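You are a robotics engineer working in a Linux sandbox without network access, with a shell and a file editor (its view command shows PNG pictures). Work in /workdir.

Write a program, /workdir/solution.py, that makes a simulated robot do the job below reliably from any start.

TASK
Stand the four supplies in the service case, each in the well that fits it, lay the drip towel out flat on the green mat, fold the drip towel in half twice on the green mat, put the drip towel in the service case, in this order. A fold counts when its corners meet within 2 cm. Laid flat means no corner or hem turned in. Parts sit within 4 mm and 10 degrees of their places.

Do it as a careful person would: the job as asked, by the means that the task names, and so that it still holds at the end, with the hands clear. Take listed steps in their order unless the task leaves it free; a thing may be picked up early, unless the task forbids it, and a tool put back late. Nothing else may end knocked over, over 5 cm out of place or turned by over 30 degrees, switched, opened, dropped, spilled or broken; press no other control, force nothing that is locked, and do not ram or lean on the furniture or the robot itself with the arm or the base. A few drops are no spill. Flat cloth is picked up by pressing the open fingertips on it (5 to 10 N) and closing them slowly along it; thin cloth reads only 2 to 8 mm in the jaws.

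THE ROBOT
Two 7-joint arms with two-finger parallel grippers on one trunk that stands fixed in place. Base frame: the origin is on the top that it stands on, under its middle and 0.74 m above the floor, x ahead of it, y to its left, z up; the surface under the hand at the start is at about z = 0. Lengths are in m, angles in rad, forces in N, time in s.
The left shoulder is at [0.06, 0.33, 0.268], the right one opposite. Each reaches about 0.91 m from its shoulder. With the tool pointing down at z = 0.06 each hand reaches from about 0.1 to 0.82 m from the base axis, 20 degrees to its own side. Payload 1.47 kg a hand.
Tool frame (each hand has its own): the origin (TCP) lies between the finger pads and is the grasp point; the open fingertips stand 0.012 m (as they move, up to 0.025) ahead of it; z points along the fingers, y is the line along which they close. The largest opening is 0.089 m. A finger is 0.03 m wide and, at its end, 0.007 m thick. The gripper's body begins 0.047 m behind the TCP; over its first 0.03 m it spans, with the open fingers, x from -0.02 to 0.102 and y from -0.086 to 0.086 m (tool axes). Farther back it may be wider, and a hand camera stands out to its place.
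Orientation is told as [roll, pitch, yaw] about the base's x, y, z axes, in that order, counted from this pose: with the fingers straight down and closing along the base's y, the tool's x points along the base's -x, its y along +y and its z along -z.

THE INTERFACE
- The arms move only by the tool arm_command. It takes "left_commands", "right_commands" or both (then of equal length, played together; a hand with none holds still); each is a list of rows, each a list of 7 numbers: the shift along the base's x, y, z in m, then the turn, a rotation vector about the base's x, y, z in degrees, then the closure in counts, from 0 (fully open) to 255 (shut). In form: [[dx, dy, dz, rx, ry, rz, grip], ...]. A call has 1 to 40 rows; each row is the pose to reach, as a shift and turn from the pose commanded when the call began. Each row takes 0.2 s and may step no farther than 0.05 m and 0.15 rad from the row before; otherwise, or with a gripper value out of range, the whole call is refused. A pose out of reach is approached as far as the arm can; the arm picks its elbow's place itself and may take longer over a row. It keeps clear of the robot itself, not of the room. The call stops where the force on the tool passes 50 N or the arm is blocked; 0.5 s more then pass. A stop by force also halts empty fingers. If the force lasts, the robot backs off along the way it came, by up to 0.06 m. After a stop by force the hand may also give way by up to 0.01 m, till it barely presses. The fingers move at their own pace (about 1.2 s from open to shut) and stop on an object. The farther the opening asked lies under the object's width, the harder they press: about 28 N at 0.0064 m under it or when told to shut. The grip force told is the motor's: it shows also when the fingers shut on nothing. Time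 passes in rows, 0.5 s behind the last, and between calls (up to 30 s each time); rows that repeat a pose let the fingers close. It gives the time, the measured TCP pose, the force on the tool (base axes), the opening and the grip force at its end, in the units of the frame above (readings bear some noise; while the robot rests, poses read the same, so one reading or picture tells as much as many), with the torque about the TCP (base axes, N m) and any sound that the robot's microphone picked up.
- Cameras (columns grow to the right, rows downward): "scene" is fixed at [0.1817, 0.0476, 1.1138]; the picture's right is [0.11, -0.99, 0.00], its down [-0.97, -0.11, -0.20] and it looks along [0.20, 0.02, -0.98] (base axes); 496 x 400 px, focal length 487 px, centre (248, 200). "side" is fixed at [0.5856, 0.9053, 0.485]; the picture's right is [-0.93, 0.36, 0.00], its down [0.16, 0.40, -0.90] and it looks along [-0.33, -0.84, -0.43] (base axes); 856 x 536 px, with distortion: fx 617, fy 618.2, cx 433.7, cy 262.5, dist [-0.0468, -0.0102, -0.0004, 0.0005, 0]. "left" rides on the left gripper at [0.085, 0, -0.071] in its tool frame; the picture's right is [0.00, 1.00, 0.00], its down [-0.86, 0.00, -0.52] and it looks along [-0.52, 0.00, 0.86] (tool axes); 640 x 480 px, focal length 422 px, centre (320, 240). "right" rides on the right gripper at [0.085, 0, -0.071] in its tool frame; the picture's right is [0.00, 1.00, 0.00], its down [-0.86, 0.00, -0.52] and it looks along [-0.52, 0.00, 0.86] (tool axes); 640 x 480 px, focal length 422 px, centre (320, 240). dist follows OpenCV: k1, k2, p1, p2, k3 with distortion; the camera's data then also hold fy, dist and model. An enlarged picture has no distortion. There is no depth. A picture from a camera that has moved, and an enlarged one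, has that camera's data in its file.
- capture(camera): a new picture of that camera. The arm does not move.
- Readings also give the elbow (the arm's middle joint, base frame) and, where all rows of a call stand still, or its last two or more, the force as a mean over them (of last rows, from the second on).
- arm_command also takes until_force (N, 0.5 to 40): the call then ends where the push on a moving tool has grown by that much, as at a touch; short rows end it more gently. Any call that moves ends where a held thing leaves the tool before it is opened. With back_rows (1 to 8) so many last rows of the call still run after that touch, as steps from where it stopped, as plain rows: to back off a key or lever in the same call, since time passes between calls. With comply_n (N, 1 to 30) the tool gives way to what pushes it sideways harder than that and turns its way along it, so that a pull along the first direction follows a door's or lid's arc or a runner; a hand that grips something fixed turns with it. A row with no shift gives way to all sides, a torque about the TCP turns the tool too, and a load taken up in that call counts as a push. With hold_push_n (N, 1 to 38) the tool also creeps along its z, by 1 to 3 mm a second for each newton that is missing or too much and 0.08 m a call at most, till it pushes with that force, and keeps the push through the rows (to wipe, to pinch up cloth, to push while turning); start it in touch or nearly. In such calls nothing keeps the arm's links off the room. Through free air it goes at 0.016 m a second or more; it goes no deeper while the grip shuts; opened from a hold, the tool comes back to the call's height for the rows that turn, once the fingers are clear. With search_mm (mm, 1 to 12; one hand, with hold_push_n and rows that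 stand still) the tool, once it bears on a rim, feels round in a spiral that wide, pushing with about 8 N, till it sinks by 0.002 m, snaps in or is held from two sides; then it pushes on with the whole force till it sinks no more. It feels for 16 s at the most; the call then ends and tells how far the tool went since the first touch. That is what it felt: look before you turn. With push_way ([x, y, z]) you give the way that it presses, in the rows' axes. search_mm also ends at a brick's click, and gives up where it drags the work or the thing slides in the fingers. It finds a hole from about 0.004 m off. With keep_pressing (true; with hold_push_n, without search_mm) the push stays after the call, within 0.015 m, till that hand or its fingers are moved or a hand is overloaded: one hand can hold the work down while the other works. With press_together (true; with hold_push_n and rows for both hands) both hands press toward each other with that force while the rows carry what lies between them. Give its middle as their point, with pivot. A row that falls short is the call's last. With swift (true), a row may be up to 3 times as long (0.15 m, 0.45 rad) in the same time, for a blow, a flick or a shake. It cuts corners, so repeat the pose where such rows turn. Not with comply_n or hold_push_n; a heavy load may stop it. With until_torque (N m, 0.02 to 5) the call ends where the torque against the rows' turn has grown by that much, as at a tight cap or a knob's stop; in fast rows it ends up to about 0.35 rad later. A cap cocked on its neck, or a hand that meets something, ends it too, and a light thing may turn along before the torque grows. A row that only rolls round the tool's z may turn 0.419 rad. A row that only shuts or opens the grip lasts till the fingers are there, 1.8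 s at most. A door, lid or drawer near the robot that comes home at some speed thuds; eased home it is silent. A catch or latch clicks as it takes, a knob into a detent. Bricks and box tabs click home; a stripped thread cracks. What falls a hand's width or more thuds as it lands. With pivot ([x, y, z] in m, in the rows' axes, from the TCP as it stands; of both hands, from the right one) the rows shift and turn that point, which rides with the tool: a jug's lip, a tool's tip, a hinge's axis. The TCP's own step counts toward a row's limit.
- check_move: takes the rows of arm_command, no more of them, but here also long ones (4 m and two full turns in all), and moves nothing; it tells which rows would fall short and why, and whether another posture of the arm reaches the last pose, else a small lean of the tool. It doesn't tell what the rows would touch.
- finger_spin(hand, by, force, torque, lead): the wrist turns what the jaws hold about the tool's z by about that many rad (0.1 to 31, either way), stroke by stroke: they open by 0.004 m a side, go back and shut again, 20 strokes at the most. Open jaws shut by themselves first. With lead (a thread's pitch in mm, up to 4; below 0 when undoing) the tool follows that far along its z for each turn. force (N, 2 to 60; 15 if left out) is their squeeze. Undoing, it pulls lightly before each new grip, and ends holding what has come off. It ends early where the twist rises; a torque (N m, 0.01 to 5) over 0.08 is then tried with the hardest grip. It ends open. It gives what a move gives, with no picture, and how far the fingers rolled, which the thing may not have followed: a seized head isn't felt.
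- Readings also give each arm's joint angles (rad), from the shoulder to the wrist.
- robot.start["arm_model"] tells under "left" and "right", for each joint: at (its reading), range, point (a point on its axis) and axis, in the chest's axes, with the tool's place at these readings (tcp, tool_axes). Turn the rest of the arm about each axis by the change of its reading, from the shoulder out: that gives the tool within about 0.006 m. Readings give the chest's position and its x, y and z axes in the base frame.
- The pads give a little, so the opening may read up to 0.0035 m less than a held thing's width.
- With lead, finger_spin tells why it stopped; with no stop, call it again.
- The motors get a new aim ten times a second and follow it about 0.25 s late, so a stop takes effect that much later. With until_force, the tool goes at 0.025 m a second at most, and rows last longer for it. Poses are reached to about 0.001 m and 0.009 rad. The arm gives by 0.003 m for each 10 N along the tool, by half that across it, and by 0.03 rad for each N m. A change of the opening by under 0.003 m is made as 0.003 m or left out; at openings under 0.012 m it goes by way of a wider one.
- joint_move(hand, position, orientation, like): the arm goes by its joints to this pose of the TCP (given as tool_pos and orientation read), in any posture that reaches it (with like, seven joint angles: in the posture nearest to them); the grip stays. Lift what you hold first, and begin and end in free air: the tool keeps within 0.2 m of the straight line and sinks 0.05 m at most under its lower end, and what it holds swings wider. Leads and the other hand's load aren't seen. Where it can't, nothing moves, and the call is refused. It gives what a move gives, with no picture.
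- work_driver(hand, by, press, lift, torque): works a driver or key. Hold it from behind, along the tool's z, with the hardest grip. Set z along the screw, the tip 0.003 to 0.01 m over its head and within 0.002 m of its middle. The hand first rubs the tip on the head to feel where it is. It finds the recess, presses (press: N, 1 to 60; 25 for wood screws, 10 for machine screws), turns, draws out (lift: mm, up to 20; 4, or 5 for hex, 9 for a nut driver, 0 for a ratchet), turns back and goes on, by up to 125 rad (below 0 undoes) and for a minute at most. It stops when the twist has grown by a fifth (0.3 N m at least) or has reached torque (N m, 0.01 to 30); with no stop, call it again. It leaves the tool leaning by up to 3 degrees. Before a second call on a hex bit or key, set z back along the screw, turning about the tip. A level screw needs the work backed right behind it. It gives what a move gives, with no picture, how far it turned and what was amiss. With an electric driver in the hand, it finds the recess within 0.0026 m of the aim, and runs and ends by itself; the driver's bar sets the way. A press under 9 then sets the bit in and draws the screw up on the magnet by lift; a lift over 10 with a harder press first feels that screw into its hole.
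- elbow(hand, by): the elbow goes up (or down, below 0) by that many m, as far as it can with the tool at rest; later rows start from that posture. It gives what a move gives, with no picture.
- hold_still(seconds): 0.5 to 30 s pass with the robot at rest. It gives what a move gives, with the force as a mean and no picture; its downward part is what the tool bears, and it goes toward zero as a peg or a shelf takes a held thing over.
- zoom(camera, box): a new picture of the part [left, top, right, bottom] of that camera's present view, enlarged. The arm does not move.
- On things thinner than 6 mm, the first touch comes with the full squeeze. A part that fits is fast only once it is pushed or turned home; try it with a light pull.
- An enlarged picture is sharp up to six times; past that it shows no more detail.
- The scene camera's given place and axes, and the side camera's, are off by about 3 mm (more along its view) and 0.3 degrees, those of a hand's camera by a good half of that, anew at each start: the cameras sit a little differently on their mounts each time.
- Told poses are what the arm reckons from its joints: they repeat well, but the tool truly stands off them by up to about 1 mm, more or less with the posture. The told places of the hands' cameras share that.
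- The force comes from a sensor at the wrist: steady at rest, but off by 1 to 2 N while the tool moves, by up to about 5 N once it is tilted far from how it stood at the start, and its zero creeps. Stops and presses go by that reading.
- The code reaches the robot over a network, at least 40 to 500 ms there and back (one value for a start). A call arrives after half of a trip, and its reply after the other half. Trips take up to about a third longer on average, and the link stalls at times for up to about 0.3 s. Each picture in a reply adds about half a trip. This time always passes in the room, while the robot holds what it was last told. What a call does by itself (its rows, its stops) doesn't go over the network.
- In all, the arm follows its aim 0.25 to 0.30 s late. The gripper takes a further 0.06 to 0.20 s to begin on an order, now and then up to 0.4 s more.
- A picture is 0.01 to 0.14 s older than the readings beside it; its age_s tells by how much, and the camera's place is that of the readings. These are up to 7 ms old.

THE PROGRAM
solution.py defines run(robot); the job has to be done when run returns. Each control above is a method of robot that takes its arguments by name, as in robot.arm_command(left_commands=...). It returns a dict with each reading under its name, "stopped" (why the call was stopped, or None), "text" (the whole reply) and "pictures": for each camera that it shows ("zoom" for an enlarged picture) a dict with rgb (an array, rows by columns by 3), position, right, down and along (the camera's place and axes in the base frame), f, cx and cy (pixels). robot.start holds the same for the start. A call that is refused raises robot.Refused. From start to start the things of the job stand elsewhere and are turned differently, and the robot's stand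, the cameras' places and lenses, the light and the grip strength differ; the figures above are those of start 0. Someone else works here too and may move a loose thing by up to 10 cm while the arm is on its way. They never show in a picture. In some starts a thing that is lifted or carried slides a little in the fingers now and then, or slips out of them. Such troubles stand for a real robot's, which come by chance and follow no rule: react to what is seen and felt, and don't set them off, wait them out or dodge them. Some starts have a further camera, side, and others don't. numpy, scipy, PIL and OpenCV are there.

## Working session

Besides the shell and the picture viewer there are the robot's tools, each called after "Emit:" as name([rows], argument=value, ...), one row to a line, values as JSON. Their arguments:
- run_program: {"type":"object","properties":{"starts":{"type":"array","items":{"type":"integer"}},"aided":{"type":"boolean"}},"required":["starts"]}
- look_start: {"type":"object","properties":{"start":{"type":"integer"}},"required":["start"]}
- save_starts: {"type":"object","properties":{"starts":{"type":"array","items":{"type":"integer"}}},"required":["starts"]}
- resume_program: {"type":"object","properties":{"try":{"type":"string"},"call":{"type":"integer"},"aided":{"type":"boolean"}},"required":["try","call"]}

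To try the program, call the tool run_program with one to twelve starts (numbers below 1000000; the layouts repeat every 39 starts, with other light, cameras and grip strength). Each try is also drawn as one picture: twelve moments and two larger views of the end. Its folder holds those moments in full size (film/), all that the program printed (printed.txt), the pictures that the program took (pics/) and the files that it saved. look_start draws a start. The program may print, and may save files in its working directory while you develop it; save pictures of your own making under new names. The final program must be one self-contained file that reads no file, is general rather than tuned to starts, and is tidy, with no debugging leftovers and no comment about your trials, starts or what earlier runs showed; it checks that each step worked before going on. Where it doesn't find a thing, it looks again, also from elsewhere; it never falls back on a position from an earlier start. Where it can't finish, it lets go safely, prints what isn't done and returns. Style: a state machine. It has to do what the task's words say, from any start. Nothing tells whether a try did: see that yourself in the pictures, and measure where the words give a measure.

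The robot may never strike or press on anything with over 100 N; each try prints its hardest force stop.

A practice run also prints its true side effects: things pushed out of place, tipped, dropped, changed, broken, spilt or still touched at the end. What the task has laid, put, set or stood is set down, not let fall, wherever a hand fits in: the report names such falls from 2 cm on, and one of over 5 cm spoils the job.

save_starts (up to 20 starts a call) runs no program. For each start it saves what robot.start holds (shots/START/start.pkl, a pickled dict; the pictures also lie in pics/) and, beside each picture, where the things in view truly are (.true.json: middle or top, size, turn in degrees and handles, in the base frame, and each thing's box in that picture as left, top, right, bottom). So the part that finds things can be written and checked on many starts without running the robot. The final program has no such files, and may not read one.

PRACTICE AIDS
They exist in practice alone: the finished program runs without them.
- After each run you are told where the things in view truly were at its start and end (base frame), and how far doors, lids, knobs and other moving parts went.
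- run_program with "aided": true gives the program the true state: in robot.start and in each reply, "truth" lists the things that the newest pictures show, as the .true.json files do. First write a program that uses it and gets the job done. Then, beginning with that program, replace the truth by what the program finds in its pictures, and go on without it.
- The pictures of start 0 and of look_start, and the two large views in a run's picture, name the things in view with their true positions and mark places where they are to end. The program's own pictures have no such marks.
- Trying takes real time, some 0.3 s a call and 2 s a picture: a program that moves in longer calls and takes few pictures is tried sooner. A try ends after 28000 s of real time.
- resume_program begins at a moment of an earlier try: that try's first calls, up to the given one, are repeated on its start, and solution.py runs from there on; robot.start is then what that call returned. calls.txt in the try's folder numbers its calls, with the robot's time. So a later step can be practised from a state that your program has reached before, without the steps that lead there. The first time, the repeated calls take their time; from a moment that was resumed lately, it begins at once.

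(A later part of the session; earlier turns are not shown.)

```bash
cd /workdir; cat src/h_job.py; cat dev/exp22.py; cat dev/harness.py
```

```text
# ---------------------------------------------------------------- the job

SCOOP_INSETS = (0.021, 0.016, 0.025)      # how far from its edge the folded towel is pinned, attempt by attempt


class State(enum.Enum):
    ORIENT = enum.auto()
    SURVEY = enum.auto()
    STAND = enum.auto()
    INSPECT = enum.auto()
    FLATTEN = enum.auto()
    FOLD_ONCE = enum.auto()
    FOLD_AGAIN = enum.auto()
    STOW = enum.auto()
    CONFIRM = enum.auto()
    DONE = enum.auto()


class Job:
    """The state machine. Each state does one step, or checks the last one, and names the next state."""

    def __init__(self, robot):
        self.body = Body(robot)
        self.supplies = SupplyWork(self.body)
        self.towel = TowelWork(self.body)
        self.visits = collections.Counter()
        self.setbacks = 0
        self.towel_place = None
        self.shape = None
        self.folds = None         # how often the flat towel is known to be folded; None till it lies flat
        self.tries = 0            # attempts at the next step since the towel came to lie as it does
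        self.draws = 0            # one-handed draws since the towel was last spread with both hands

    def states(self):
        """For each state: its step, where to go on after a setback, and how often it may be entered."""
        return {State.ORIENT: (self.orient, State.ORIENT, 3),
                State.SURVEY: (self.survey, State.SURVEY, 18),
                State.STAND: (self.stand, State.SURVEY, 14),
                State.INSPECT: (self.inspect, State.INSPECT, 70),
                State.FLATTEN: (self.flatten, State.INSPECT, 40),
                State.FOLD_ONCE: (self.fold_once, State.INSPECT, 9),
                State.FOLD_AGAIN: (self.fold_again, State.INSPECT, 7),
                State.STOW: (self.stow, State.INSPECT, 9),
                State.CONFIRM: (self.confirm, State.INSPECT, 8)}

    def run(self):
        state, reason = State.ORIENT, "no attempt was good enough"
        while state is not State.DONE:
            step, fallback, limit = self.states()[state]
            self.visits[state] += 1
            dbg('state', state.name, self)
            if self.visits[state] > limit:
                self.let_go()
                print(f"Not done: {'; '.join(self.left_to_do())}. Last setback: {reason}.")
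                return
            try:
                state = step()
            except Setback as setback:
                dbg('SETBACK', setback)
                self.setbacks, state, reason = self.setbacks + 1, fallback, str(setback)
                self.let_go()
        print("Done: the supplies stand in their wells and the folded towel lies in the case.")

    def left_to_do(self):
        towel_steps = ["lay the towel flat", "fold it once", "fold it again", "put it in the case"]
        return ([f"stand the {supply.name} in its well" for supply in self.supplies.waiting()]
                + towel_steps[0 if self.folds is None else self.folds + 1:])

    def let_go(self):
        """Sets down whatever cloth the hands hold, opens them and lifts them clear."""
        body = self.body
        holding = [hand for hand in HANDS if body.grips[hand] == SHUT and 0.0007 < body.opening(hand) < 0.008]
        with contextlib.suppress(Setback):
            if holding and min(body.pose(hand).p[2] for hand in holding) > LIFTED + 0.01:
                middle = np.mean([body.pose(hand).p for hand in holding], axis=0)
                shift = at(self.towel.mat.place(0.0, -0.03), middle[2]) - middle
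                body.move({hand: [body.pose(hand).shifted(shift), body.pose(hand).shifted(shift).at_height(0.06)]
                           for hand in holding})
        for hand in HANDS:
            with contextlib.suppress(Setback):
                if body.pose(hand).p[2] < HOVER or body.grips[hand] == SHUT:
                    body.grip([hand], closure(max(body.opening(hand) + RELEASE_ROOM, 0.025)))
                    body.move({hand: [body.pose(hand).at_height(max(body.pose(hand).p[2], HOVER + 0.04))]}, 0.02)

    def orient(self):
        """Finds the mat and learns how the hand cameras sit."""
        if self.visits[State.ORIENT] > 1:
            for hand in HANDS:
                self.towel.step_aside(hand)
        self.towel.align_cameras(View(self.body.robot.capture(camera="scene")["pictures"]["scene"]))
        self.towel_place = self.towel.mat.place(0.0, -0.25)
        return State.SURVEY

    def survey(self):
        """Finds the case and the supplies, and so checks the one that was last stood in its well."""
        self.towel.step_aside("right")
        self.supplies.survey(self.towel.mat, max(0, self.setbacks - 1))
        if self.supplies.waiting():
            return State.STAND
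        self.body.obstacles.update(self.supplies.obstacles())
        return State.INSPECT

    def stand(self):
        seen = [supply for supply in self.supplies.waiting() if supply.name in self.supplies.things]
        if not seen:
            raise Setback("a supply is not in view")
        self.supplies.stand(seen[self.setbacks % len(seen)])
        return State.SURVEY

    def inspect(self):
        """Looks at the towel, and so checks the last thing done to it."""
        towel = self.towel
        place, self.towel_place = self.towel_place, towel.mat.place(0.0, 0.25 * (self.visits[State.INSPECT] % 3 - 1))
        self.shape = towel.find_towel(place)
        self.towel_place, outline = towel.mat.place(0.0, -0.03), self.shape.outline
        dbg('inspected', self)
        leeway = 1 + 0.25 * max(0, self.visits[State.FOLD_ONCE] - 2)
        on_mat = towel.mat.beyond(outline.points).max() < 0.015
        if on_mat and outline.area > 0.967 * TOWEL ** 2 and outline.fills(vec(TOWEL, TOWEL), 0.006, 0.014, 0.018):
            folds = 0
        elif on_mat and self.folds in (0, 1) and outline.fills(STRIP_SIZE, 0.006, 0.008 * leeway, 0.0165 * leeway):
            folds = 1
        elif on_mat and self.folds in (1, 2) and outline.fills(FOLDED_SIZE, 0.008, 0.007 * leeway, 0.015 * leeway):
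            folds = 2
        else:
            folds = None
        self.tries = self.tries + 1 if folds == self.folds else 0
        self.folds = folds if self.tries < 3 else None
        return {None: State.FLATTEN, 0: State.FOLD_ONCE, 1: State.FOLD_AGAIN, 2: State.STOW}[self.folds]

    def flatten(self):
        """Spreads the towel by a hem if one shows well enough; otherwise draws it out to bring one up."""
        worst = 3.4 + 0.9 * self.draws + 10 * max(0, self.shape.outline.area / TOWEL ** 2 - 0.6)
        if self.visits[State.FLATTEN] > 1 and self.towel.spread(self.shape, worst):
            self.draws = 0
        else:
            self.draws += 1
            self.towel.draw_out(self.shape)
        return State.INSPECT

    def fold_once(self):
        self.towel.fold_once(self.shape)
        return State.INSPECT

    def fold_again(self):
        self.towel.fold_again(self.shape)
        return State.INSPECT

    def stow(self):
        self.supplies.survey(self.towel.mat, 0)
        self.body.obstacles.update(self.supplies.obstacles())
        inset = SCOOP_INSETS[(self.visits[State.STOW] - 1) % len(SCOOP_INSETS)]
        self.towel.stow(self.shape, self.supplies.compartment(), inset)
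        return State.CONFIRM

    def confirm(self):
        """Checks that the towel lies folded inside the case."""
        self.supplies.survey(self.towel.mat, self.visits[State.CONFIRM] - 1)
        self.body.obstacles.update(self.supplies.obstacles())
        tray = self.supplies.compartment()
        self.folds, self.towel_place = None, tray.centre - vec(0, 0.15)
        dbg('confirmed', self)
        return State.DONE if self.towel.lies_in(tray) else State.INSPECT


def run(robot):
    Job(robot).run()

def experiment(spy,S):
    LAST['S']=S%39; LAST['cams']=spy.start['pictures']; log('cams',list(LAST['cams']))
    job=Job(spy); w=job.towel; old=w.bring; b=job.body
    def bring(plan):
        if SPY.tag not in('foldagain',): return old(plan)
        mid=lambda:np.mean([b.pose(h).p for h in plan.paths],0)
        side_zoom('za',mid()-0.02*UP,0.1); corners('  st a')
        b.haul(plan.leg(2,-6)); dbg('hung',list(plan.paths)); side_zoom('zb',mid()-0.09*UP,0.13); corners('  st b')
        b.haul(plan.leg(-6,-2),0.03); side_zoom('zc',at(mid(),0.02)+vec(0.04,0,0),0.11); corners('  st c')
    w.bring=bring
    oldsurvey=job.supplies.survey
    def survey(*a): oldsurvey(*a); sup_truth(job)
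    job.supplies.survey=survey
    oldstates=job.states
    def states():
        d=oldstates()
        if time.time()-spy.t0>2000: d[State.FLATTEN]=(None,None,0)
        return d
    job.states=states
    job.run()

# ================= dev harness
import re, os, json, time, traceback, pickle
np.set_printoptions(precision=3,suppress=True,linewidth=200)
def log(*a):
    with open('log.txt','a') as f: print(*a,file=f)
def jd(o): return o.tolist() if hasattr(o,'tolist') else str(o)
class Spy:
    def __init__(s,robot):
        s.r=robot; s.start=robot.start; s.Refused=robot.Refused; s.n=0; s.k=0; s.truth=robot.start.get('truth'); s.last=robot.start; s.tag='pic'; s.t0=time.time()
    def __getattr__(s,name):
        f=getattr(s.r,name)
        def call(**kw):
            s.k+=1
            try: r=f(**kw)
            except s.Refused as e:
                log(f'  #{s.k} {name} REFUSED',str(e)[:300]); raise
            if r.get('truth') is not None and r.get('pictures'): s.truth=r['truth']
            if 'left_tool_pos' in r:
                s.last=r
                hs=[h for h in HANDS if h+'_commands' in kw or kw.get('hand')==h] or HANDS
                extra=[l[:160] for l in r['text'].split('\n') if l and not l.startswith(('left_','right_','chest','time','stopped','left joints','right joints'))]
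                opt={k:v for k,v in kw.items() if k not in('left_commands','right_commands','hand','position','orientation','like')}
                nr=len(kw.get(hs[0]+'_commands',[]))
                dq=f" dq={np.abs(np.array(kw['like'])-r[hs[0]+'_joint angles']).max():.2f}" if 'like' in kw else ''
                log(f"  #{s.k} [{r['time_s']:.1f}/{time.time()-s.t0:.0f}] {name[:5]}{nr or ''} {opt or ''}{dq}",*[f"| {h[0]} {np.array(r[h+'_tool_pos'])} {np.round(r[h+'_orientation'],2)} F={np.round(r[h+'_wrist_force'],1)} w={r[h+'_width']} g={r[h+'_grip_force']} q={np.round(r[h+'_joint angles'],1)}" for h in hs],('STOP '+r['stopped'][:120]) if r['stopped'] else '',extra or '')
            for c,pic in (r.get('pictures') or {}).items():
                s.n+=1; nm=f'x{s.n:03d}_{s.tag}_{kw.get("camera",c)[0]}'+('z' if c=='zoom' else '')
                cv2.imwrite(nm+'.png',pic['rgb'][...,::-1])
                json.dump({k:v for k,v in pic.items() if k!='rgb'}|{'truth':r.get('truth'),'read':{k:v for k,v in s.last.items() if k.startswith(('left_','right_','time'))}},open(nm+'.json','w'),default=jd)
                log(f'  #{s.k} {nm}')
            return r
        return call
    def T(s,name):
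        c=[t for t in (s.truth or []) if t['name']==name]
        return c[0] if c else None
    def snap(s,tag,cam):
        old=s.tag; s.tag=tag
        try: s.capture(camera=cam)
        except Exception as e: pass
        s.tag=old
SPY=None; SNAPS={}
LAST={'n':0}; HOOKS={}
def dbg(tag,*a):
    if tag=='survey': LAST['survey']=a[0]; return
    if tag in HOOKS: return HOOKS[tag](*a)
    a=[(f"<{x.pose.p} y{heading(x.pose.R[:,0]):.2f} s{x.score:.2f}>" if x.pose else '<none>') if isinstance(x,Thing) else x for x in a]
    if tag.startswith('act'):
        LAST['n']+=1; log(tag,[np.round(p.point,3).tolist() for p in a[0]])
        try: draw_outline(LAST['survey'],LAST['w'].outline(LAST['survey'])[0],f"o{LAST['n']:02d}{tag[4:]}.png",a[0],LAST['w'].mat)
        except Exception as e: log('draw failed',e)
        return
    if tag in('letgo','hung') : log(tag,[SPY.last[h+'_width'] for h in a[0]])
    else: log(tag,*a)
    for cam in SNAPS.get(tag,()):
        for c in (a[0] if cam=='hands' else [cam]): SPY.snap(tag.replace(' ',''),c)
def draw_outline(survey,o,name,pinches=(),mat=None):
    P=map_points(0.003); acc=np.zeros(MAP_SHAPE+(3,),np.float32); w=np.zeros(MAP_SHAPE,np.float32)
    for v in survey:
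        k=v.sees(P); acc+=v.sample(v.rgb,P)*k[...,None]; w+=k
    im=np.ascontiguousarray((acc/np.maximum(w,1)[...,None]).astype(np.uint8)[...,::-1])
    px=lambda p:tuple(int(round(x)) for x in ((np.array(p)[:2]-MAP_CORNER)/MAP_CELL)[::-1])
    if o is not None:
        for p in o.points[::2]: cv2.circle(im,px(p),0,(0,0,0),1)
        for c in o.corners:
            for wy,l in zip(c.ways,c.lengths): cv2.line(im,px(c.point),px(c.point+wy*min(l,0.2)),(255,255,255) if abs(c.angle-np.pi/2)<0.4 else (255,0,255),1)
    for p in pinches or ():
        cv2.line(im,px(p.point-0.022*p.way),px(p.point+0.022*p.way),(0,0,255),3)
    t=SPY.T('drip towel') if SPY else None
    for c in (t or {}).get('own_corners',[]): cv2.circle(im,px(c),4,(255,0,0),2)
    cy=px(vec(0,(mat.centre[1] if mat else 0)-0.1))[0]
    im=im[60:450,max(cy-270,0):cy+250][::-1,::-1].copy()
    if t: cv2.putText(im,f"{t.get('lies_open')}",(5,380),0,0.8,(0,0,255),2)
    cv2.imwrite(name,im)
def run(robot):
    global SPY
    SPY=Spy(robot); S=int(re.search(r'start(\d+)',os.getcwd()).group(1))
    if 'arm_model' not in SPY.start:
        st=robot.hold_still(seconds=0.5); st['arm_model']=pickle.load(open(f'/workdir/shots/{S}/start.pkl','rb'))['arm_model']; SPY.start=st
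    try: experiment(SPY,S)
    except Exception: log(traceback.format_exc())
    log('END')

def corners(tag):
    t=SPY.T('drip towel')
    if not t: return log(tag,'none')
    C=np.array(t['own_corners']); log(tag,t['lies_open'],'top',t['top_z'],'z',[int(round(z*1000)) for z in C[:,2]],'d',[int(round(1000*norm((C[i]-C[j])[:2]))) for i,j in ((0,1),(1,2),(2,3),(3,0),(0,2),(1,3))],(C[:,:2]*1000).astype(int).tolist())
    return t
def true0(S,name):
    import glob
    return [t for f in sorted(glob.glob(f'/workdir/shots/{S%39}/pics/000_*.true.json'))[::-1] for t in json.load(open(f))['things'] if t['name']==name]
def true_case(S):
    t=[t for t in true0(S,'service case') if 'centre' in t][0]
    return Square(np.array(t['centre'][:2]),np.radians(t['yaw']),vec(.204,.256))
def true_tray(S):
    c=true_case(S)
    return Square(c.place(0,0.024),c.angle,vec(.196,.199))

def next_variant(S):
    import fcntl
    with open('/workdir/dev/variants.json','r+') as f:
        fcntl.flock(f,fcntl.LOCK_EX); d=json.load(f); k=str(S) if str(S) in d else 'any'
        v=d[k].pop(0) if len(d[k])>1 else d[k][0]
        f.seek(0); f.truncate(); json.dump(d,f)
    return v
def side_zoom(tag,point,r=0.11):
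    cams=LAST.get('cams') or pickle.load(open(f"/workdir/shots/{LAST['S']}/start.pkl",'rb'))['pictures']
    c='side' if 'side' in cams else 'scene'; v=View(cams[c]); u=v.project(point); k=v.focal*r/norm(point-v.eye); H,W=v.rgb.shape[:2]
    old=SPY.tag; SPY.tag=tag
    try: SPY.zoom(camera=c,box=[int(max(0,u[0]-k*1.3)),int(max(0,u[1]-k)),int(min(W,u[0]+k*1.3)),int(min(H,u[1]+k))])
    except Exception as e: log('zoom failed',e)
    SPY.tag=old
def restore(spy,S,run):
    """Body and TowelWork as they were in an earlier run."""
    b=Body(spy); w=TowelWork(b); LAST['w']=w; LAST['S']=S; b.obstacles['case']=true_case(S).wall_balls(0.03)
    txt=open(f'/workdir/runs/{run}_start{S}/log.txt').read()
    x=np.array([float(t) for t in re.search(r'calib \[([^\]]*)\]',txt).group(1).split()])
    b.mounts=dict(zip(HANDS,x[5:].reshape(2,6))); w.mat=Square(x[:2],x[2],x[3:5])
    return b,w

def spread_of(t):
    C=np.array(t['own_corners'])[:,:2]; d=sorted(norm(C[i]-C[j]) for i in range(4) for j in range(i)); return d
def on_state(name,job):
    SPY.tag={'ORIENT':'cal','SURVEY':'survey','STAND':'stand','INSPECT':'watch' if job.folds is None else 'fold'}.get(name,name.lower().replace('_',''))
    LAST['w']=job.towel; LAST['job']=job; log('STATE',name)
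def on_inspected(job):
    t=corners('towel'); o=job.shape.outline; log('area %.3f'%(o.area/TOWEL**2),o.box.size,'off %.3f'%job.towel.mat.beyond(o.points).max())
    if t and t['lies_open']<0.6:
        log('uv',(o.box.local(np.array(t['own_corners'])[:,:2])*1000).round().astype(int).tolist())
def sup_truth(job):
    c=SPY.T('service case')
    if not c or 'centre' not in c: return log('no case truth')
    sq=Square(np.array(c['centre'][:2]),np.radians(c['yaw']),CASE_SIZE); C=upright(at(sq.place(*-CASE_MIDDLE),0),sq.angle); out=[]
    for s in SUPPLIES:
        t=SPY.T(s.name)
        out.append(f"{s.name.split()[-1]} "+(f"{1000*norm(s.well(C).p[:2]-t['centre'][:2]):.1f}/{1000*t['foot_top_z'][0]:.0f}/{t['tilt']}" if t else '?'))
    log('SUPPLIES',*out,'case',c['centre'][:2],c['yaw'])
    return Square(sq.place(0,0.024),sq.angle,COMPARTMENT_SIZE)
def on_confirmed(job):
    t=corners('stowed'); tray=sup_truth(job)
    if t and tray: log('in tray',(tray.local(np.array(t['own_corners'])[:,:2])*1000).round().astype(int).tolist(),(tray.local(np.array(t['corners'])[:,:2])*1000).round().astype(int).tolist())
HOOKS.update(state=on_state,inspected=on_inspected,confirmed=on_confirmed)
```

```bash
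cd /workdir; cat src/a_geometry.py src/b_arm.py src/c_body.py
```

```text
"""Stands four supplies in a service case, then spreads, folds and stows a drip towel."""
import collections
import contextlib
import copy
import enum
import itertools
from typing import NamedTuple

import cv2
import numpy as np
from scipy import ndimage
from scipy.interpolate import BPoly
from scipy.optimize import least_squares
from scipy.spatial import ConvexHull
from scipy.spatial.transform import Rotation

HANDS = ("left", "right")
SIDE = {"left": 1.0, "right": -1.0}
OTHER = {"left": "right", "right": "left"}
UP = np.array([0.0, 0.0, 1.0])


class Setback(Exception):
    """A step did not work; the state machine decides how to go on."""


# ---------------------------------------------------------------- geometry

def vec(*values):
    return np.array(values, float)


def at(point, z):
    return vec(point[0], point[1], z)


def norm(v):
    return float(np.linalg.norm(v))


def unit(v):
    return np.asarray(v, float) / max(norm(v), 1e-9)


def heading(v):
    return float(np.arctan2(v[1], v[0]))


def along(angle):
    return vec(np.cos(angle), np.sin(angle))


def perp(v):
    return vec(-v[1], v[0])


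def wrap(angle, period=2 * np.pi):
    return (angle + period / 2) % period - period / 2


def turn(rotvec):
    return Rotation.from_rotvec(rotvec).as_matrix()


def rotvec_between(start, end):
    return Rotation.from_matrix(end @ start.T).as_rotvec()


FINGERS_DOWN = np.diag([-1.0, 1.0, -1.0])


class Pose(NamedTuple):
    p: np.ndarray
    R: np.ndarray

    def shifted(self, shift):
        return Pose(self.p + shift, self.R)

    def raised(self, height):
        return Pose(self.p + height * UP, self.R)

    def at_height(self, z):
        return Pose(at(self.p, z), self.R)

    def spun(self, angle):
        return Pose(self.p, turn(angle * UP) @ self.R)

    def place(self, points):
        return self.p + points @ self.R.T

    def local(self, points):
        return (points - self.p) @ self.R

    def times(self, other):
        return Pose(self.place(other.p), self.R @ other.R)

    def inverse(self):
        return Pose(-self.p @ self.R, self.R.T)

    def toward(self, other, share):
        spin = turn(share * rotvec_between(self.R, other.R))
        return Pose(self.p + share * (other.p - self.p), spin @ self.R)


def upright(point, yaw):
    return Pose(np.asarray(point, float), turn(yaw * UP))


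def tool(point, yaw, lean=(0.0, 0.0)):
    """Fingers down, closing across `yaw`; the wrist leans along `lean` by its length in rad."""
    tilt = turn(vec(-lean[1], lean[0], 0.0))
    return Pose(np.asarray(point, float), tilt @ turn(yaw * UP) @ FINGERS_DOWN)


def subdivide(paths, step, turn_step=0.14):
    """Cuts the hands' waypoint lists, which are equally long, into rows that run together."""
    rows = {hand: [path[0]] for hand, path in paths.items()}
    for i in range(1, len(next(iter(paths.values())))):
        legs = [(path[i - 1], path[i]) for path in paths.values()]
        count = max(max(norm(b.p - a.p) / step, norm(rotvec_between(a.R, b.R)) / turn_step)
                    for a, b in legs)
        count = max(1, int(np.ceil(count)))
        for hand, (a, b) in zip(paths, legs):
            rows[hand] += [a.toward(b, k / count) for k in range(1, count + 1)]
    return rows


# ---------------------------------------------------------------- arm model

# Balls that cover the gripper: x, y, z in the tool frame, and radius.
HAND_BALLS = np.array([
    [0.0, 0.025, -0.005, 0.022], [0.0, -0.025, -0.005, 0.022],
    [0.0, 0.045, -0.065, 0.032], [0.0, -0.045, -0.065, 0.032],
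    [0.0, 0.0, -0.11, 0.05], [0.0, 0.0, -0.17, 0.05], [0.0, 0.0, -0.23, 0.055],
    [0.085, 0.0, -0.078, 0.034], [0.055, 0.0, -0.115, 0.03], [-0.055, 0.0, -0.15, 0.03]])
LINK_RADII = vec(0.085, 0.06, 0.065, 0.085, 0.075, 0.07, 0.065, 0.065)
BALL_RADII = np.concatenate([HAND_BALLS[:, 3], LINK_RADII])
ELBOW_BALL = len(HAND_BALLS) + 3
BACK_LIMIT = -0.135               # the arms stay ahead of this x, clear of the wall
ELBOW_LIMIT = 2.85                # bent farther, the wrist meets the upper arm
CAMERA_POLE = vec(0.03, 0.0)
UNFIT = 1000.0                    # cost of a posture or path that cannot be used


def penalty(margin, wanted):
    """Zero at the wanted margin, one at none, and UNFIT below none."""
    return np.clip(1 - margin / wanted, 0, None) ** 2 + UNFIT * (margin < 0)


def gap_between(balls_a, balls_b):
    """Least distance between two arms' balls, for each leading index."""
    spans = np.linalg.norm(balls_a[..., :, None, :] - balls_b[..., None, :, :], axis=-1)
    return (spans - BALL_RADII[:, None] - BALL_RADII).min(axis=(-1, -2))


class Arm:
    """Kinematics of one arm, worked for many postures at once."""

    def __init__(self, hand, start):
        model = start["arm_model"][hand]
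        origin, axes = np.array(start["chest position"]), np.array(start["chest axes"])
        self.side = SIDE[hand]
        self.zero = np.array(model["at"])
        self.low, self.high = np.array(model["range"]).T
        self.points = origin + np.array(model["point"]) @ axes
        self.axes = np.array([unit(a) for a in np.array(model["axis"]) @ axes])
        self.skews = np.array([np.cross(np.eye(3), a) for a in self.axes])
        self.tcp = origin + np.array(model["tcp"]) @ axes
        self.tool_axes = Rotation.from_matrix((np.array(model["tool_axes"]) @ axes).T).as_matrix()
        self.shoulder = self.points[0]
        self.keep_out = []
        self.random = np.random.default_rng(0)

    def elbow_room(self, point):
        """The lean of the wrist that eases the elbow at a point near the shoulder."""
        offset = point[:2] - self.shoulder[:2]
        return np.clip(2.5 * (0.38 - norm(offset)), 0, 0.45) * unit(offset)

    def forward(self, q):
        """Tool places and axes, joint places and Jacobians of the postures q."""
        R, t = np.tile(np.eye(3), (len(q), 1, 1)), np.zeros((len(q), 3))
        points, axes = [], []
        for i, K in enumerate(self.skews):
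            points.append(R @ self.points[i] + t)
            axes.append(R @ self.axes[i])
            angle = (q[:, i] - self.zero[i])[:, None, None]
            R = R @ (np.eye(3) + np.sin(angle) * K + (1 - np.cos(angle)) * (K @ K))
            t = points[-1] - R @ self.points[i]
        p, points, axes = R @ self.tcp + t, np.stack(points, 1), np.stack(axes, 1)
        jacobian = np.concatenate([np.cross(axes, p[:, None] - points), axes], 2)
        return p, R @ self.tool_axes, points, jacobian.transpose(0, 2, 1)

    def approach(self, q, pose, steps):
        """Moves the postures to the pose with least joint motion, as the controller does."""
        for _ in range(steps):
            p, R, _, J = self.forward(q)
            error = np.concatenate([pose.p - p, np.cross(R, pose.R, axis=-2).sum(-1) / 2], 1)
            JT = J.transpose(0, 2, 1)
            dq = (JT @ np.linalg.solve(J @ JT + 1e-4 * np.eye(6), error[..., None]))[..., 0]
            q = q + dq / np.maximum(1, np.abs(dq).max(1, keepdims=True) / 0.6)
        p, R, _, _ = self.forward(q)
        return q, np.linalg.norm(pose.p - p, axis=1) + 0.1 * np.linalg.norm(pose.R - R, axis=(1, 2))

    def postures(self, pose, now):
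        """Postures that reach the pose, some of them near the present one."""
        near = now + self.random.normal(0, 0.5, (40, 7)) * np.linspace(0, 1, 40)[:, None]
        q, miss = self.approach(np.vstack([near, self.random.uniform(self.low, self.high, (90, 7))]), pose, 25)
        q = self.low + (q - self.low) % (2 * np.pi)
        return q[(miss < 0.002) & (q < self.high).all(1)]

    def balls(self, q):
        """Middles of the balls that cover the hand, the upper arm, the elbow's housing and the forearm."""
        p, R, points, J = self.forward(q)
        shoulder, elbow, wrist = points[:, 0], points[:, 3], points[:, 5]
        links = [(shoulder + elbow) / 2, points[:, 2], elbow + 0.07 * J[:, 3:, 3]]
        links += [elbow + share * (wrist - elbow) for share in np.linspace(0, 1, 5)]
        hand = p[:, None] + HAND_BALLS[:, :3] @ R.transpose(0, 2, 1)
        return np.concatenate([hand, np.stack(links, 1)], 1)

    def strain(self, q, balls):
        """How near the postures come to joint stops, the room and the robot's own columns."""
        elbow, links = balls[:, ELBOW_BALL], balls[:, ELBOW_BALL:]
        outer = np.r_[:len(HAND_BALLS), -2, -1]
        cost = penalty(np.minimum(q - self.low, self.high - q).min(1) - 0.04, 0.35)
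        cost += penalty(ELBOW_LIMIT - q[:, 3], 0.3)
        cost += 2.5 * penalty(np.abs(q[:, 5]), 0.5)
        cost += penalty((balls[..., 0] - BALL_RADII).min(1) - BACK_LIMIT, 0.1)
        cost += penalty(links[..., 2].min(1) - 0.17, 0.08)
        cost += 0.3 * penalty(self.side * elbow[:, 1] - 0.05, 0.28)
        cost += 0.3 * penalty(elbow[:, 2] - 0.17, 0.3)
        pole = np.linalg.norm(balls[..., :2] - CAMERA_POLE, axis=2) - BALL_RADII
        cost += penalty(pole.min(1) - 0.05, 0.04)
        for foot in (self.shoulder, self.shoulder * vec(1, -1, 1)):
            offset = balls[:, outer] - foot
            offset[..., 2] = np.maximum(offset[..., 2], 0)
            cost += penalty((np.linalg.norm(offset, axis=2) - BALL_RADII[outer]).min(1) - 0.075, 0.06)
        for low, high in self.keep_out:
            outside = np.linalg.norm(balls - balls.clip(low, high), axis=2) - BALL_RADII
            cost += 3 * penalty(outside.min(1), 0.07)
        housing = np.linalg.norm(balls - self.shoulder * vec(1, -1, 1.1), axis=2) - BALL_RADII
        return cost + penalty(housing.min(1) - 0.145, 0.04)

    def rehearse(self, q, rows):
        """Cost of running the rows from each posture, and the balls in every row."""
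        worst, trail = np.zeros(len(q)), []
        for pose in rows:
            moved, miss = self.approach(q, pose, 3)
            trail.append(self.balls(moved))
            jerk = 3 * penalty(0.65 - np.abs(moved - q).max(1), 0.43)
            worst = np.maximum(worst, self.strain(moved, trail[-1]) + jerk + UNFIT * (miss > 0.003))
            q = moved
        return worst, np.stack(trail, 1)

    def transit(self, starts, ends, other_balls):
        """Cost of going by the joints from each start straight to its end."""
        starts, ends = np.broadcast_arrays(starts, ends)
        shares = np.linspace(0, 1, 13)[:, None, None]
        q = (starts + shares * (ends - starts)).reshape(-1, 7)
        balls = self.balls(q)
        strain = self.strain(q, balls)
        if other_balls is not None:
            strain += penalty(gap_between(balls, other_balls), 0.04)
        strain, balls = strain.reshape(len(shares), -1), balls.reshape(len(shares), len(ends), -1, 3)
        tip = balls[:, :, :2].mean(2)
        stray = np.linalg.norm(tip - (tip[0] + shares * (tip[-1] - tip[0])), axis=2).max(0)
        lowest = (balls[..., 2] - BALL_RADII).min(2)
        floor = np.minimum(np.minimum(lowest[0], lowest[-1]) - 0.01, 0.13)
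        sag = np.minimum(tip[0, :, 2], tip[-1, :, 2]) - tip[..., 2].min(0)
        unsafe = (strain[1:-1] >= UNFIT).any(0) | (lowest < floor).any(0) | (stray > 0.17) | (sag > 0.03)
        return UNFIT * unsafe + 0.2 * strain[1:-1].max(0) + 0.05 * np.abs(ends - starts).sum(1)

    def passage(self, start, end, other_balls):
        """Cost and postures of a safe way between two postures, by a detour if need be."""
        cost = self.transit(start[None], end[None], other_balls)[0]
        if cost < UNFIT:
            return cost, [end]
        stops = start + self.random.uniform(0.2, 0.8, (1500, 1)) * (end - start)
        stops += self.random.normal(0, 1, stops.shape) * np.linspace(0.15, 0.9, len(stops))[:, None]
        balls = self.balls(stops)
        stops = stops[(self.strain(stops, balls) < 1) & (balls[..., 2].min(1) > 0.18)][:120]
        if not len(stops):
            return UNFIT, []
        costs = self.transit(start, stops, other_balls) + self.transit(stops, end, other_balls)
        return costs.min() + 0.5, [stops[np.argmin(costs)], end]


# ---------------------------------------------------------------- moving

FULL_OPENING = 0.0887
SHUT = 255
DETOUR = 1.5                      # cost of a posture that cannot be reached directly
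POSTURE_DRIFT = 0.2               # the joints may stray this far from the rehearsed posture
HARMLESS = ("left the tool", "passed its limit")      # stops that held cloth may bring about
WORK_WIDTH = 0.66                 # the work reaches this far to either side of the mat's middle
CAMERA_MOUNT = vec(0.085, 0.0, -0.071)
CAMERA_PITCH = 0.544              # a hand camera looks this far off the tool's z


def closure(opening):
    return int(round(np.clip(SHUT * (1 - opening / FULL_OPENING), 0, SHUT)))


def finger_reach(opening):
    """How far the fingertips stand ahead of the tool's origin; they move on an arc."""
    return np.sqrt(0.055 ** 2 - (opening / 2 - 0.0088) ** 2) - 0.03


def camera_pose(eye, target, top):
    """Tool pose that puts the hand camera at `eye`, aimed at `target`, its top toward `top`."""
    ahead = unit(target - eye)
    right = unit(np.cross(ahead, at(top, 0.0)))
    R = np.column_stack([np.cross(right, ahead), right, ahead]) @ turn(vec(0, CAMERA_PITCH, 0))
    return Pose(eye - R @ CAMERA_MOUNT, R)


class Route(NamedTuple):
    """A rehearsed path of one hand, with the posture to begin it in."""
    cost: float
    path: list
    posture: np.ndarray
    balls: np.ndarray
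    choice: int


class Plan(NamedTuple):
    """The hands' paths, and the postures by which each free hand gets to the first waypoint."""
    cost: float
    paths: dict
    entries: list

    def leg(self, first, last, hands=HANDS):
        return {hand: path[first:last] for hand, path in self.paths.items() if hand in hands}


NO_PLAN = Plan(UNFIT, {}, [])


def handiest(options, enough=7.0):
    """Of options that each begin with a plan, the first that is cheap enough, or else the cheapest."""
    tried = []
    for option in options:
        tried.append(option)
        if option[0].cost < enough:
            break
    return min(tried, key=lambda option: option[0].cost)


class Body:
    """The robot's two arms: plans postures, moves, and checks that it arrived."""

    def __init__(self, robot):
        self.robot = robot
        self.readings = robot.start
        self.arms = {hand: Arm(hand, robot.start) for hand in HANDS}
        self.grips = {hand: closure(self.opening(hand)) for hand in HANDS}
        self.mounts = {hand: np.zeros(6) for hand in HANDS}
        self.obstacles = {}

    def pose(self, hand):
        R = Rotation.from_euler("xyz", self.readings[hand + "_orientation"]).as_matrix()
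        return Pose(np.array(self.readings[hand + "_tool_pos"]), R @ FINGERS_DOWN)

    def joints(self, hand):
        return np.array(self.readings[hand + "_joint angles"])

    def opening(self, hand):
        return self.readings[hand + "_width"]

    def force(self, hand):
        return np.array(self.readings[hand + "_wrist_force"])

    def balls(self, hand):
        return self.arms[hand].balls(self.joints(hand)[None])[0]

    def pictures(self, hands):
        """What the hands' cameras show once the arms have come to rest."""
        self.readings = self.robot.hold_still(seconds=0.5)
        views = [View(self.robot.capture(camera=hand)["pictures"][hand]).remounted(self.mounts[hand]) for hand in hands]
        for hand, view in zip(hands, views):
            view.mask_fingers(self.pose(hand), self.opening(hand))
        return views

    def picture(self, hand):
        return self.pictures([hand])[0]

    def keep_near(self, centre):
        """Keeps the arms out of the room to either side of the work, where other things stand."""
        for arm in self.arms.values():
            ends = sorted(centre[1] + arm.side * vec(WORK_WIDTH, 2.0))
            arm.keep_out = [(vec(-1, ends[0], -1), vec(0.21, ends[1], 0.265)), (vec(-1, ends[0], -1), vec(1, ends[1], 0.09))]

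    def crowding(self, balls):
        """Cost of a hand's passing near the known obstacles."""
        if not self.obstacles:
            return 0.0
        things = np.vstack(list(self.obstacles.values()))
        spans = np.linalg.norm(balls[:, :len(HAND_BALLS), None] - things[:, :3], axis=-1)
        return 2 * penalty((spans - HAND_BALLS[:, 3:] - things[:, 3]).min(), 0.025)

    def routes(self, hand, rows, path, choice, stay):
        """The best few ways for one hand to run the rows."""
        arm, now = self.arms[hand], self.joints(hand)
        q = now[None] if stay else arm.postures(rows[0], now)
        q = q[arm.strain(q, arm.balls(q)) < UNFIT] if len(q) else q
        if not len(q):
            return []
        cost, balls = arm.rehearse(q, rows)
        alike = np.abs(q[:, None] - q).max(2) < POSTURE_DRIFT
        cost += 0.5 * np.minimum((alike * cost).max(1) - cost, 5) + self.crowding(balls[np.argmin(cost)])
        if not stay:
            direct = arm.transit(now, q, None)
            cost += np.where(direct < UNFIT, direct, DETOUR + 0.15 * np.abs(q - now).sum(1))
        return [Route(cost[i], path, q[i], balls[i], choice) for i in np.argsort(cost)[:6]
                if cost[i] < UNFIT]

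    def plan(self, choices, held=(), bias=0.0):
        """Picks one of the paths offered to each hand, each `bias` dearer than the one before."""
        offered = {(hand, i): path for hand in choices for i, path in enumerate(choices[hand])}
        rows = subdivide(offered, 0.06, 0.2)
        found = {hand: [] for hand in choices}
        for (hand, i), path in offered.items():
            found[hand] += self.routes(hand, rows[hand, i], path, i, hand in held)
        teams = []
        for routes in itertools.product(*found.values()):
            other = routes[1].balls if len(routes) == 2 else self.balls(OTHER[next(iter(found))])
            cost = sum(route.cost + bias * route.choice for route in routes)
            teams.append((cost + 2 * penalty(gap_between(routes[0].balls, other).min(), 0.04), routes))
        tried = []
        for cost, routes in sorted(teams, key=lambda team: team[0]):
            postures = np.concatenate([route.posture for route in routes])
            if cost < UNFIT and len(tried) < 6 and all(np.abs(postures - t).max() > 0.5 for t in tried):
                tried.append(postures)
                entries = self.entries({h: r for h, r in zip(found, routes) if h not in held})
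                if entries is not None:
                    return Plan(cost, {h: r.path for h, r in zip(found, routes)}, entries)
        return NO_PLAN

    def entries(self, routes):
        """The best order and postures in which the hands get to their routes; None if there is none."""
        best_cost, best = UNFIT, None
        for order in itertools.permutations(routes):
            places, total, entries = {hand: self.balls(hand) for hand in HANDS}, 0.0, []
            for hand in order:
                cost, stops = self.arms[hand].passage(self.joints(hand), routes[hand].posture, places[OTHER[hand]])
                places[hand], total = routes[hand].balls[0], total + cost
                entries.append((hand, stops))
            if total < best_cost:
                best_cost, best = total, entries
        return best

    def enter(self, plan):
        """Brings the hands through free air to where their paths begin."""
        if plan is NO_PLAN:
            raise Setback("no posture reaches the place")
        dbg('enter', round(plan.cost, 2), [(h, len(s)) for h, s in plan.entries])
        for hand, stops in plan.entries:
            for stop in stops[:-1]:
                p, R, _, _ = self.arms[hand].forward(stop[None])
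                self.swing(hand, Pose(p[0], R[0]), stop)
            self.swing(hand, plan.paths[hand][0], stops[-1])

    def swing(self, hand, pose, posture):
        """Goes by the joints; where the robot finds no way, to a place nearby and straight on from there."""
        away = unit(at(pose.p - self.pose(OTHER[hand]).p, 0))
        for near in (pose, pose.shifted(0.07 * away + 0.05 * UP)):
            orientation = Rotation.from_matrix(near.R @ FINGERS_DOWN).as_euler("xyz")
            try:
                self.readings = self.robot.joint_move(
                    hand=hand, position=near.p.tolist(), orientation=orientation.tolist(), like=posture.tolist())
            except self.robot.Refused:
                continue
            return self.expect({hand: pose}) if near is pose else self.run({hand: [pose]})
        raise Setback(f"the {hand} arm cannot go there")

    def go_to(self, hand, poses):
        """Goes through free air to the first of the poses that is handy."""
        choices = {hand: [[pose] for pose in poses]}
        try:
            self.enter(self.plan(choices, bias=0.3))
        except Setback:
            self.unfold(hand)
            self.enter(self.plan(choices, bias=0.3))

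    def unfold(self, hand):
        """Goes straight up and out to where the arm has room to change its posture."""
        pose, shoulder = self.pose(hand), self.arms[hand].shoulder
        ahead = shoulder[:2] + 0.42 * unit(unit(pose.p[:2] - shoulder[:2]) + vec(1, 0))
        self.move({hand: [pose.at_height(max(pose.p[2], 0.2)), Pose(at(ahead, 0.27), pose.R)]})

    def command(self, rows, closures=None, **options):
        """Sends each hand's poses after the first, with the closures if given; tells why it stopped."""
        commands = {}
        for hand, (origin, *poses) in rows.items():
            grips = closures or [self.grips[hand]] * len(poses)
            commands[hand + "_commands"] = [
                (pose.p - origin.p).tolist() + np.degrees(rotvec_between(origin.R, pose.R)).tolist() + [grip]
                for pose, grip in zip(poses, grips)]
            self.grips[hand] = grips[-1]
        try:
            self.readings = self.robot.arm_command(**commands, **options)
        except self.robot.Refused as refusal:
            raise Setback(f"the robot refused a move: {refusal}") from refusal
        return self.readings["stopped"]

    def move(self, paths, step=0.045, **options):
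        """Runs the hands together through their waypoints; tells why it stopped, if it did."""
        rows = subdivide({hand: [self.pose(hand)] + paths[hand] for hand in paths}, step)
        for first in range(0, len(next(iter(rows.values()))) - 1, 40):
            stopped = self.command({hand: rows[hand][first:first + 41] for hand in rows}, **options)
            if stopped:
                return stopped
        return None

    def haul(self, paths, step=0.045):
        """Like run, but goes on after a slip or a passing jolt, so that the cloth is still laid down."""
        rows = subdivide({hand: [self.pose(hand)] + paths[hand] for hand in paths}, step)
        for _ in range(3):
            stopped = self.move({hand: rows[hand][1:] for hand in rows}, step + 0.004)
            if not any(word in (stopped or "") for word in HARMLESS) or max(norm(self.force(hand)) for hand in HANDS) > 10:
                break
            done = np.argmin(sum(np.array([norm(row.p - self.pose(hand).p) for row in rows[hand][:-1]])
                                 for hand in rows))
            rows = {hand: rows[hand][done:] for hand in rows}
        self.expect({hand: path[-1] for hand, path in paths.items()})

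    def expect(self, poses, tolerance=0.012):
        for hand, pose in poses.items():
            if norm(self.pose(hand).p - pose.p) > tolerance:
                raise Setback(f"the {hand} hand did not arrive")

    def run(self, paths, step=0.045):
        """Like move, but the hands have to arrive."""
        self.move(paths, step)
        self.expect({hand: path[-1] for hand, path in paths.items()})

    def grip(self, hands, *closures, **options):
        """Works the fingers through the closures, a row each, while the hands stand still."""
        return self.command({hand: [self.pose(hand)] * (len(closures) + 1) for hand in hands}, closures, **options)
```

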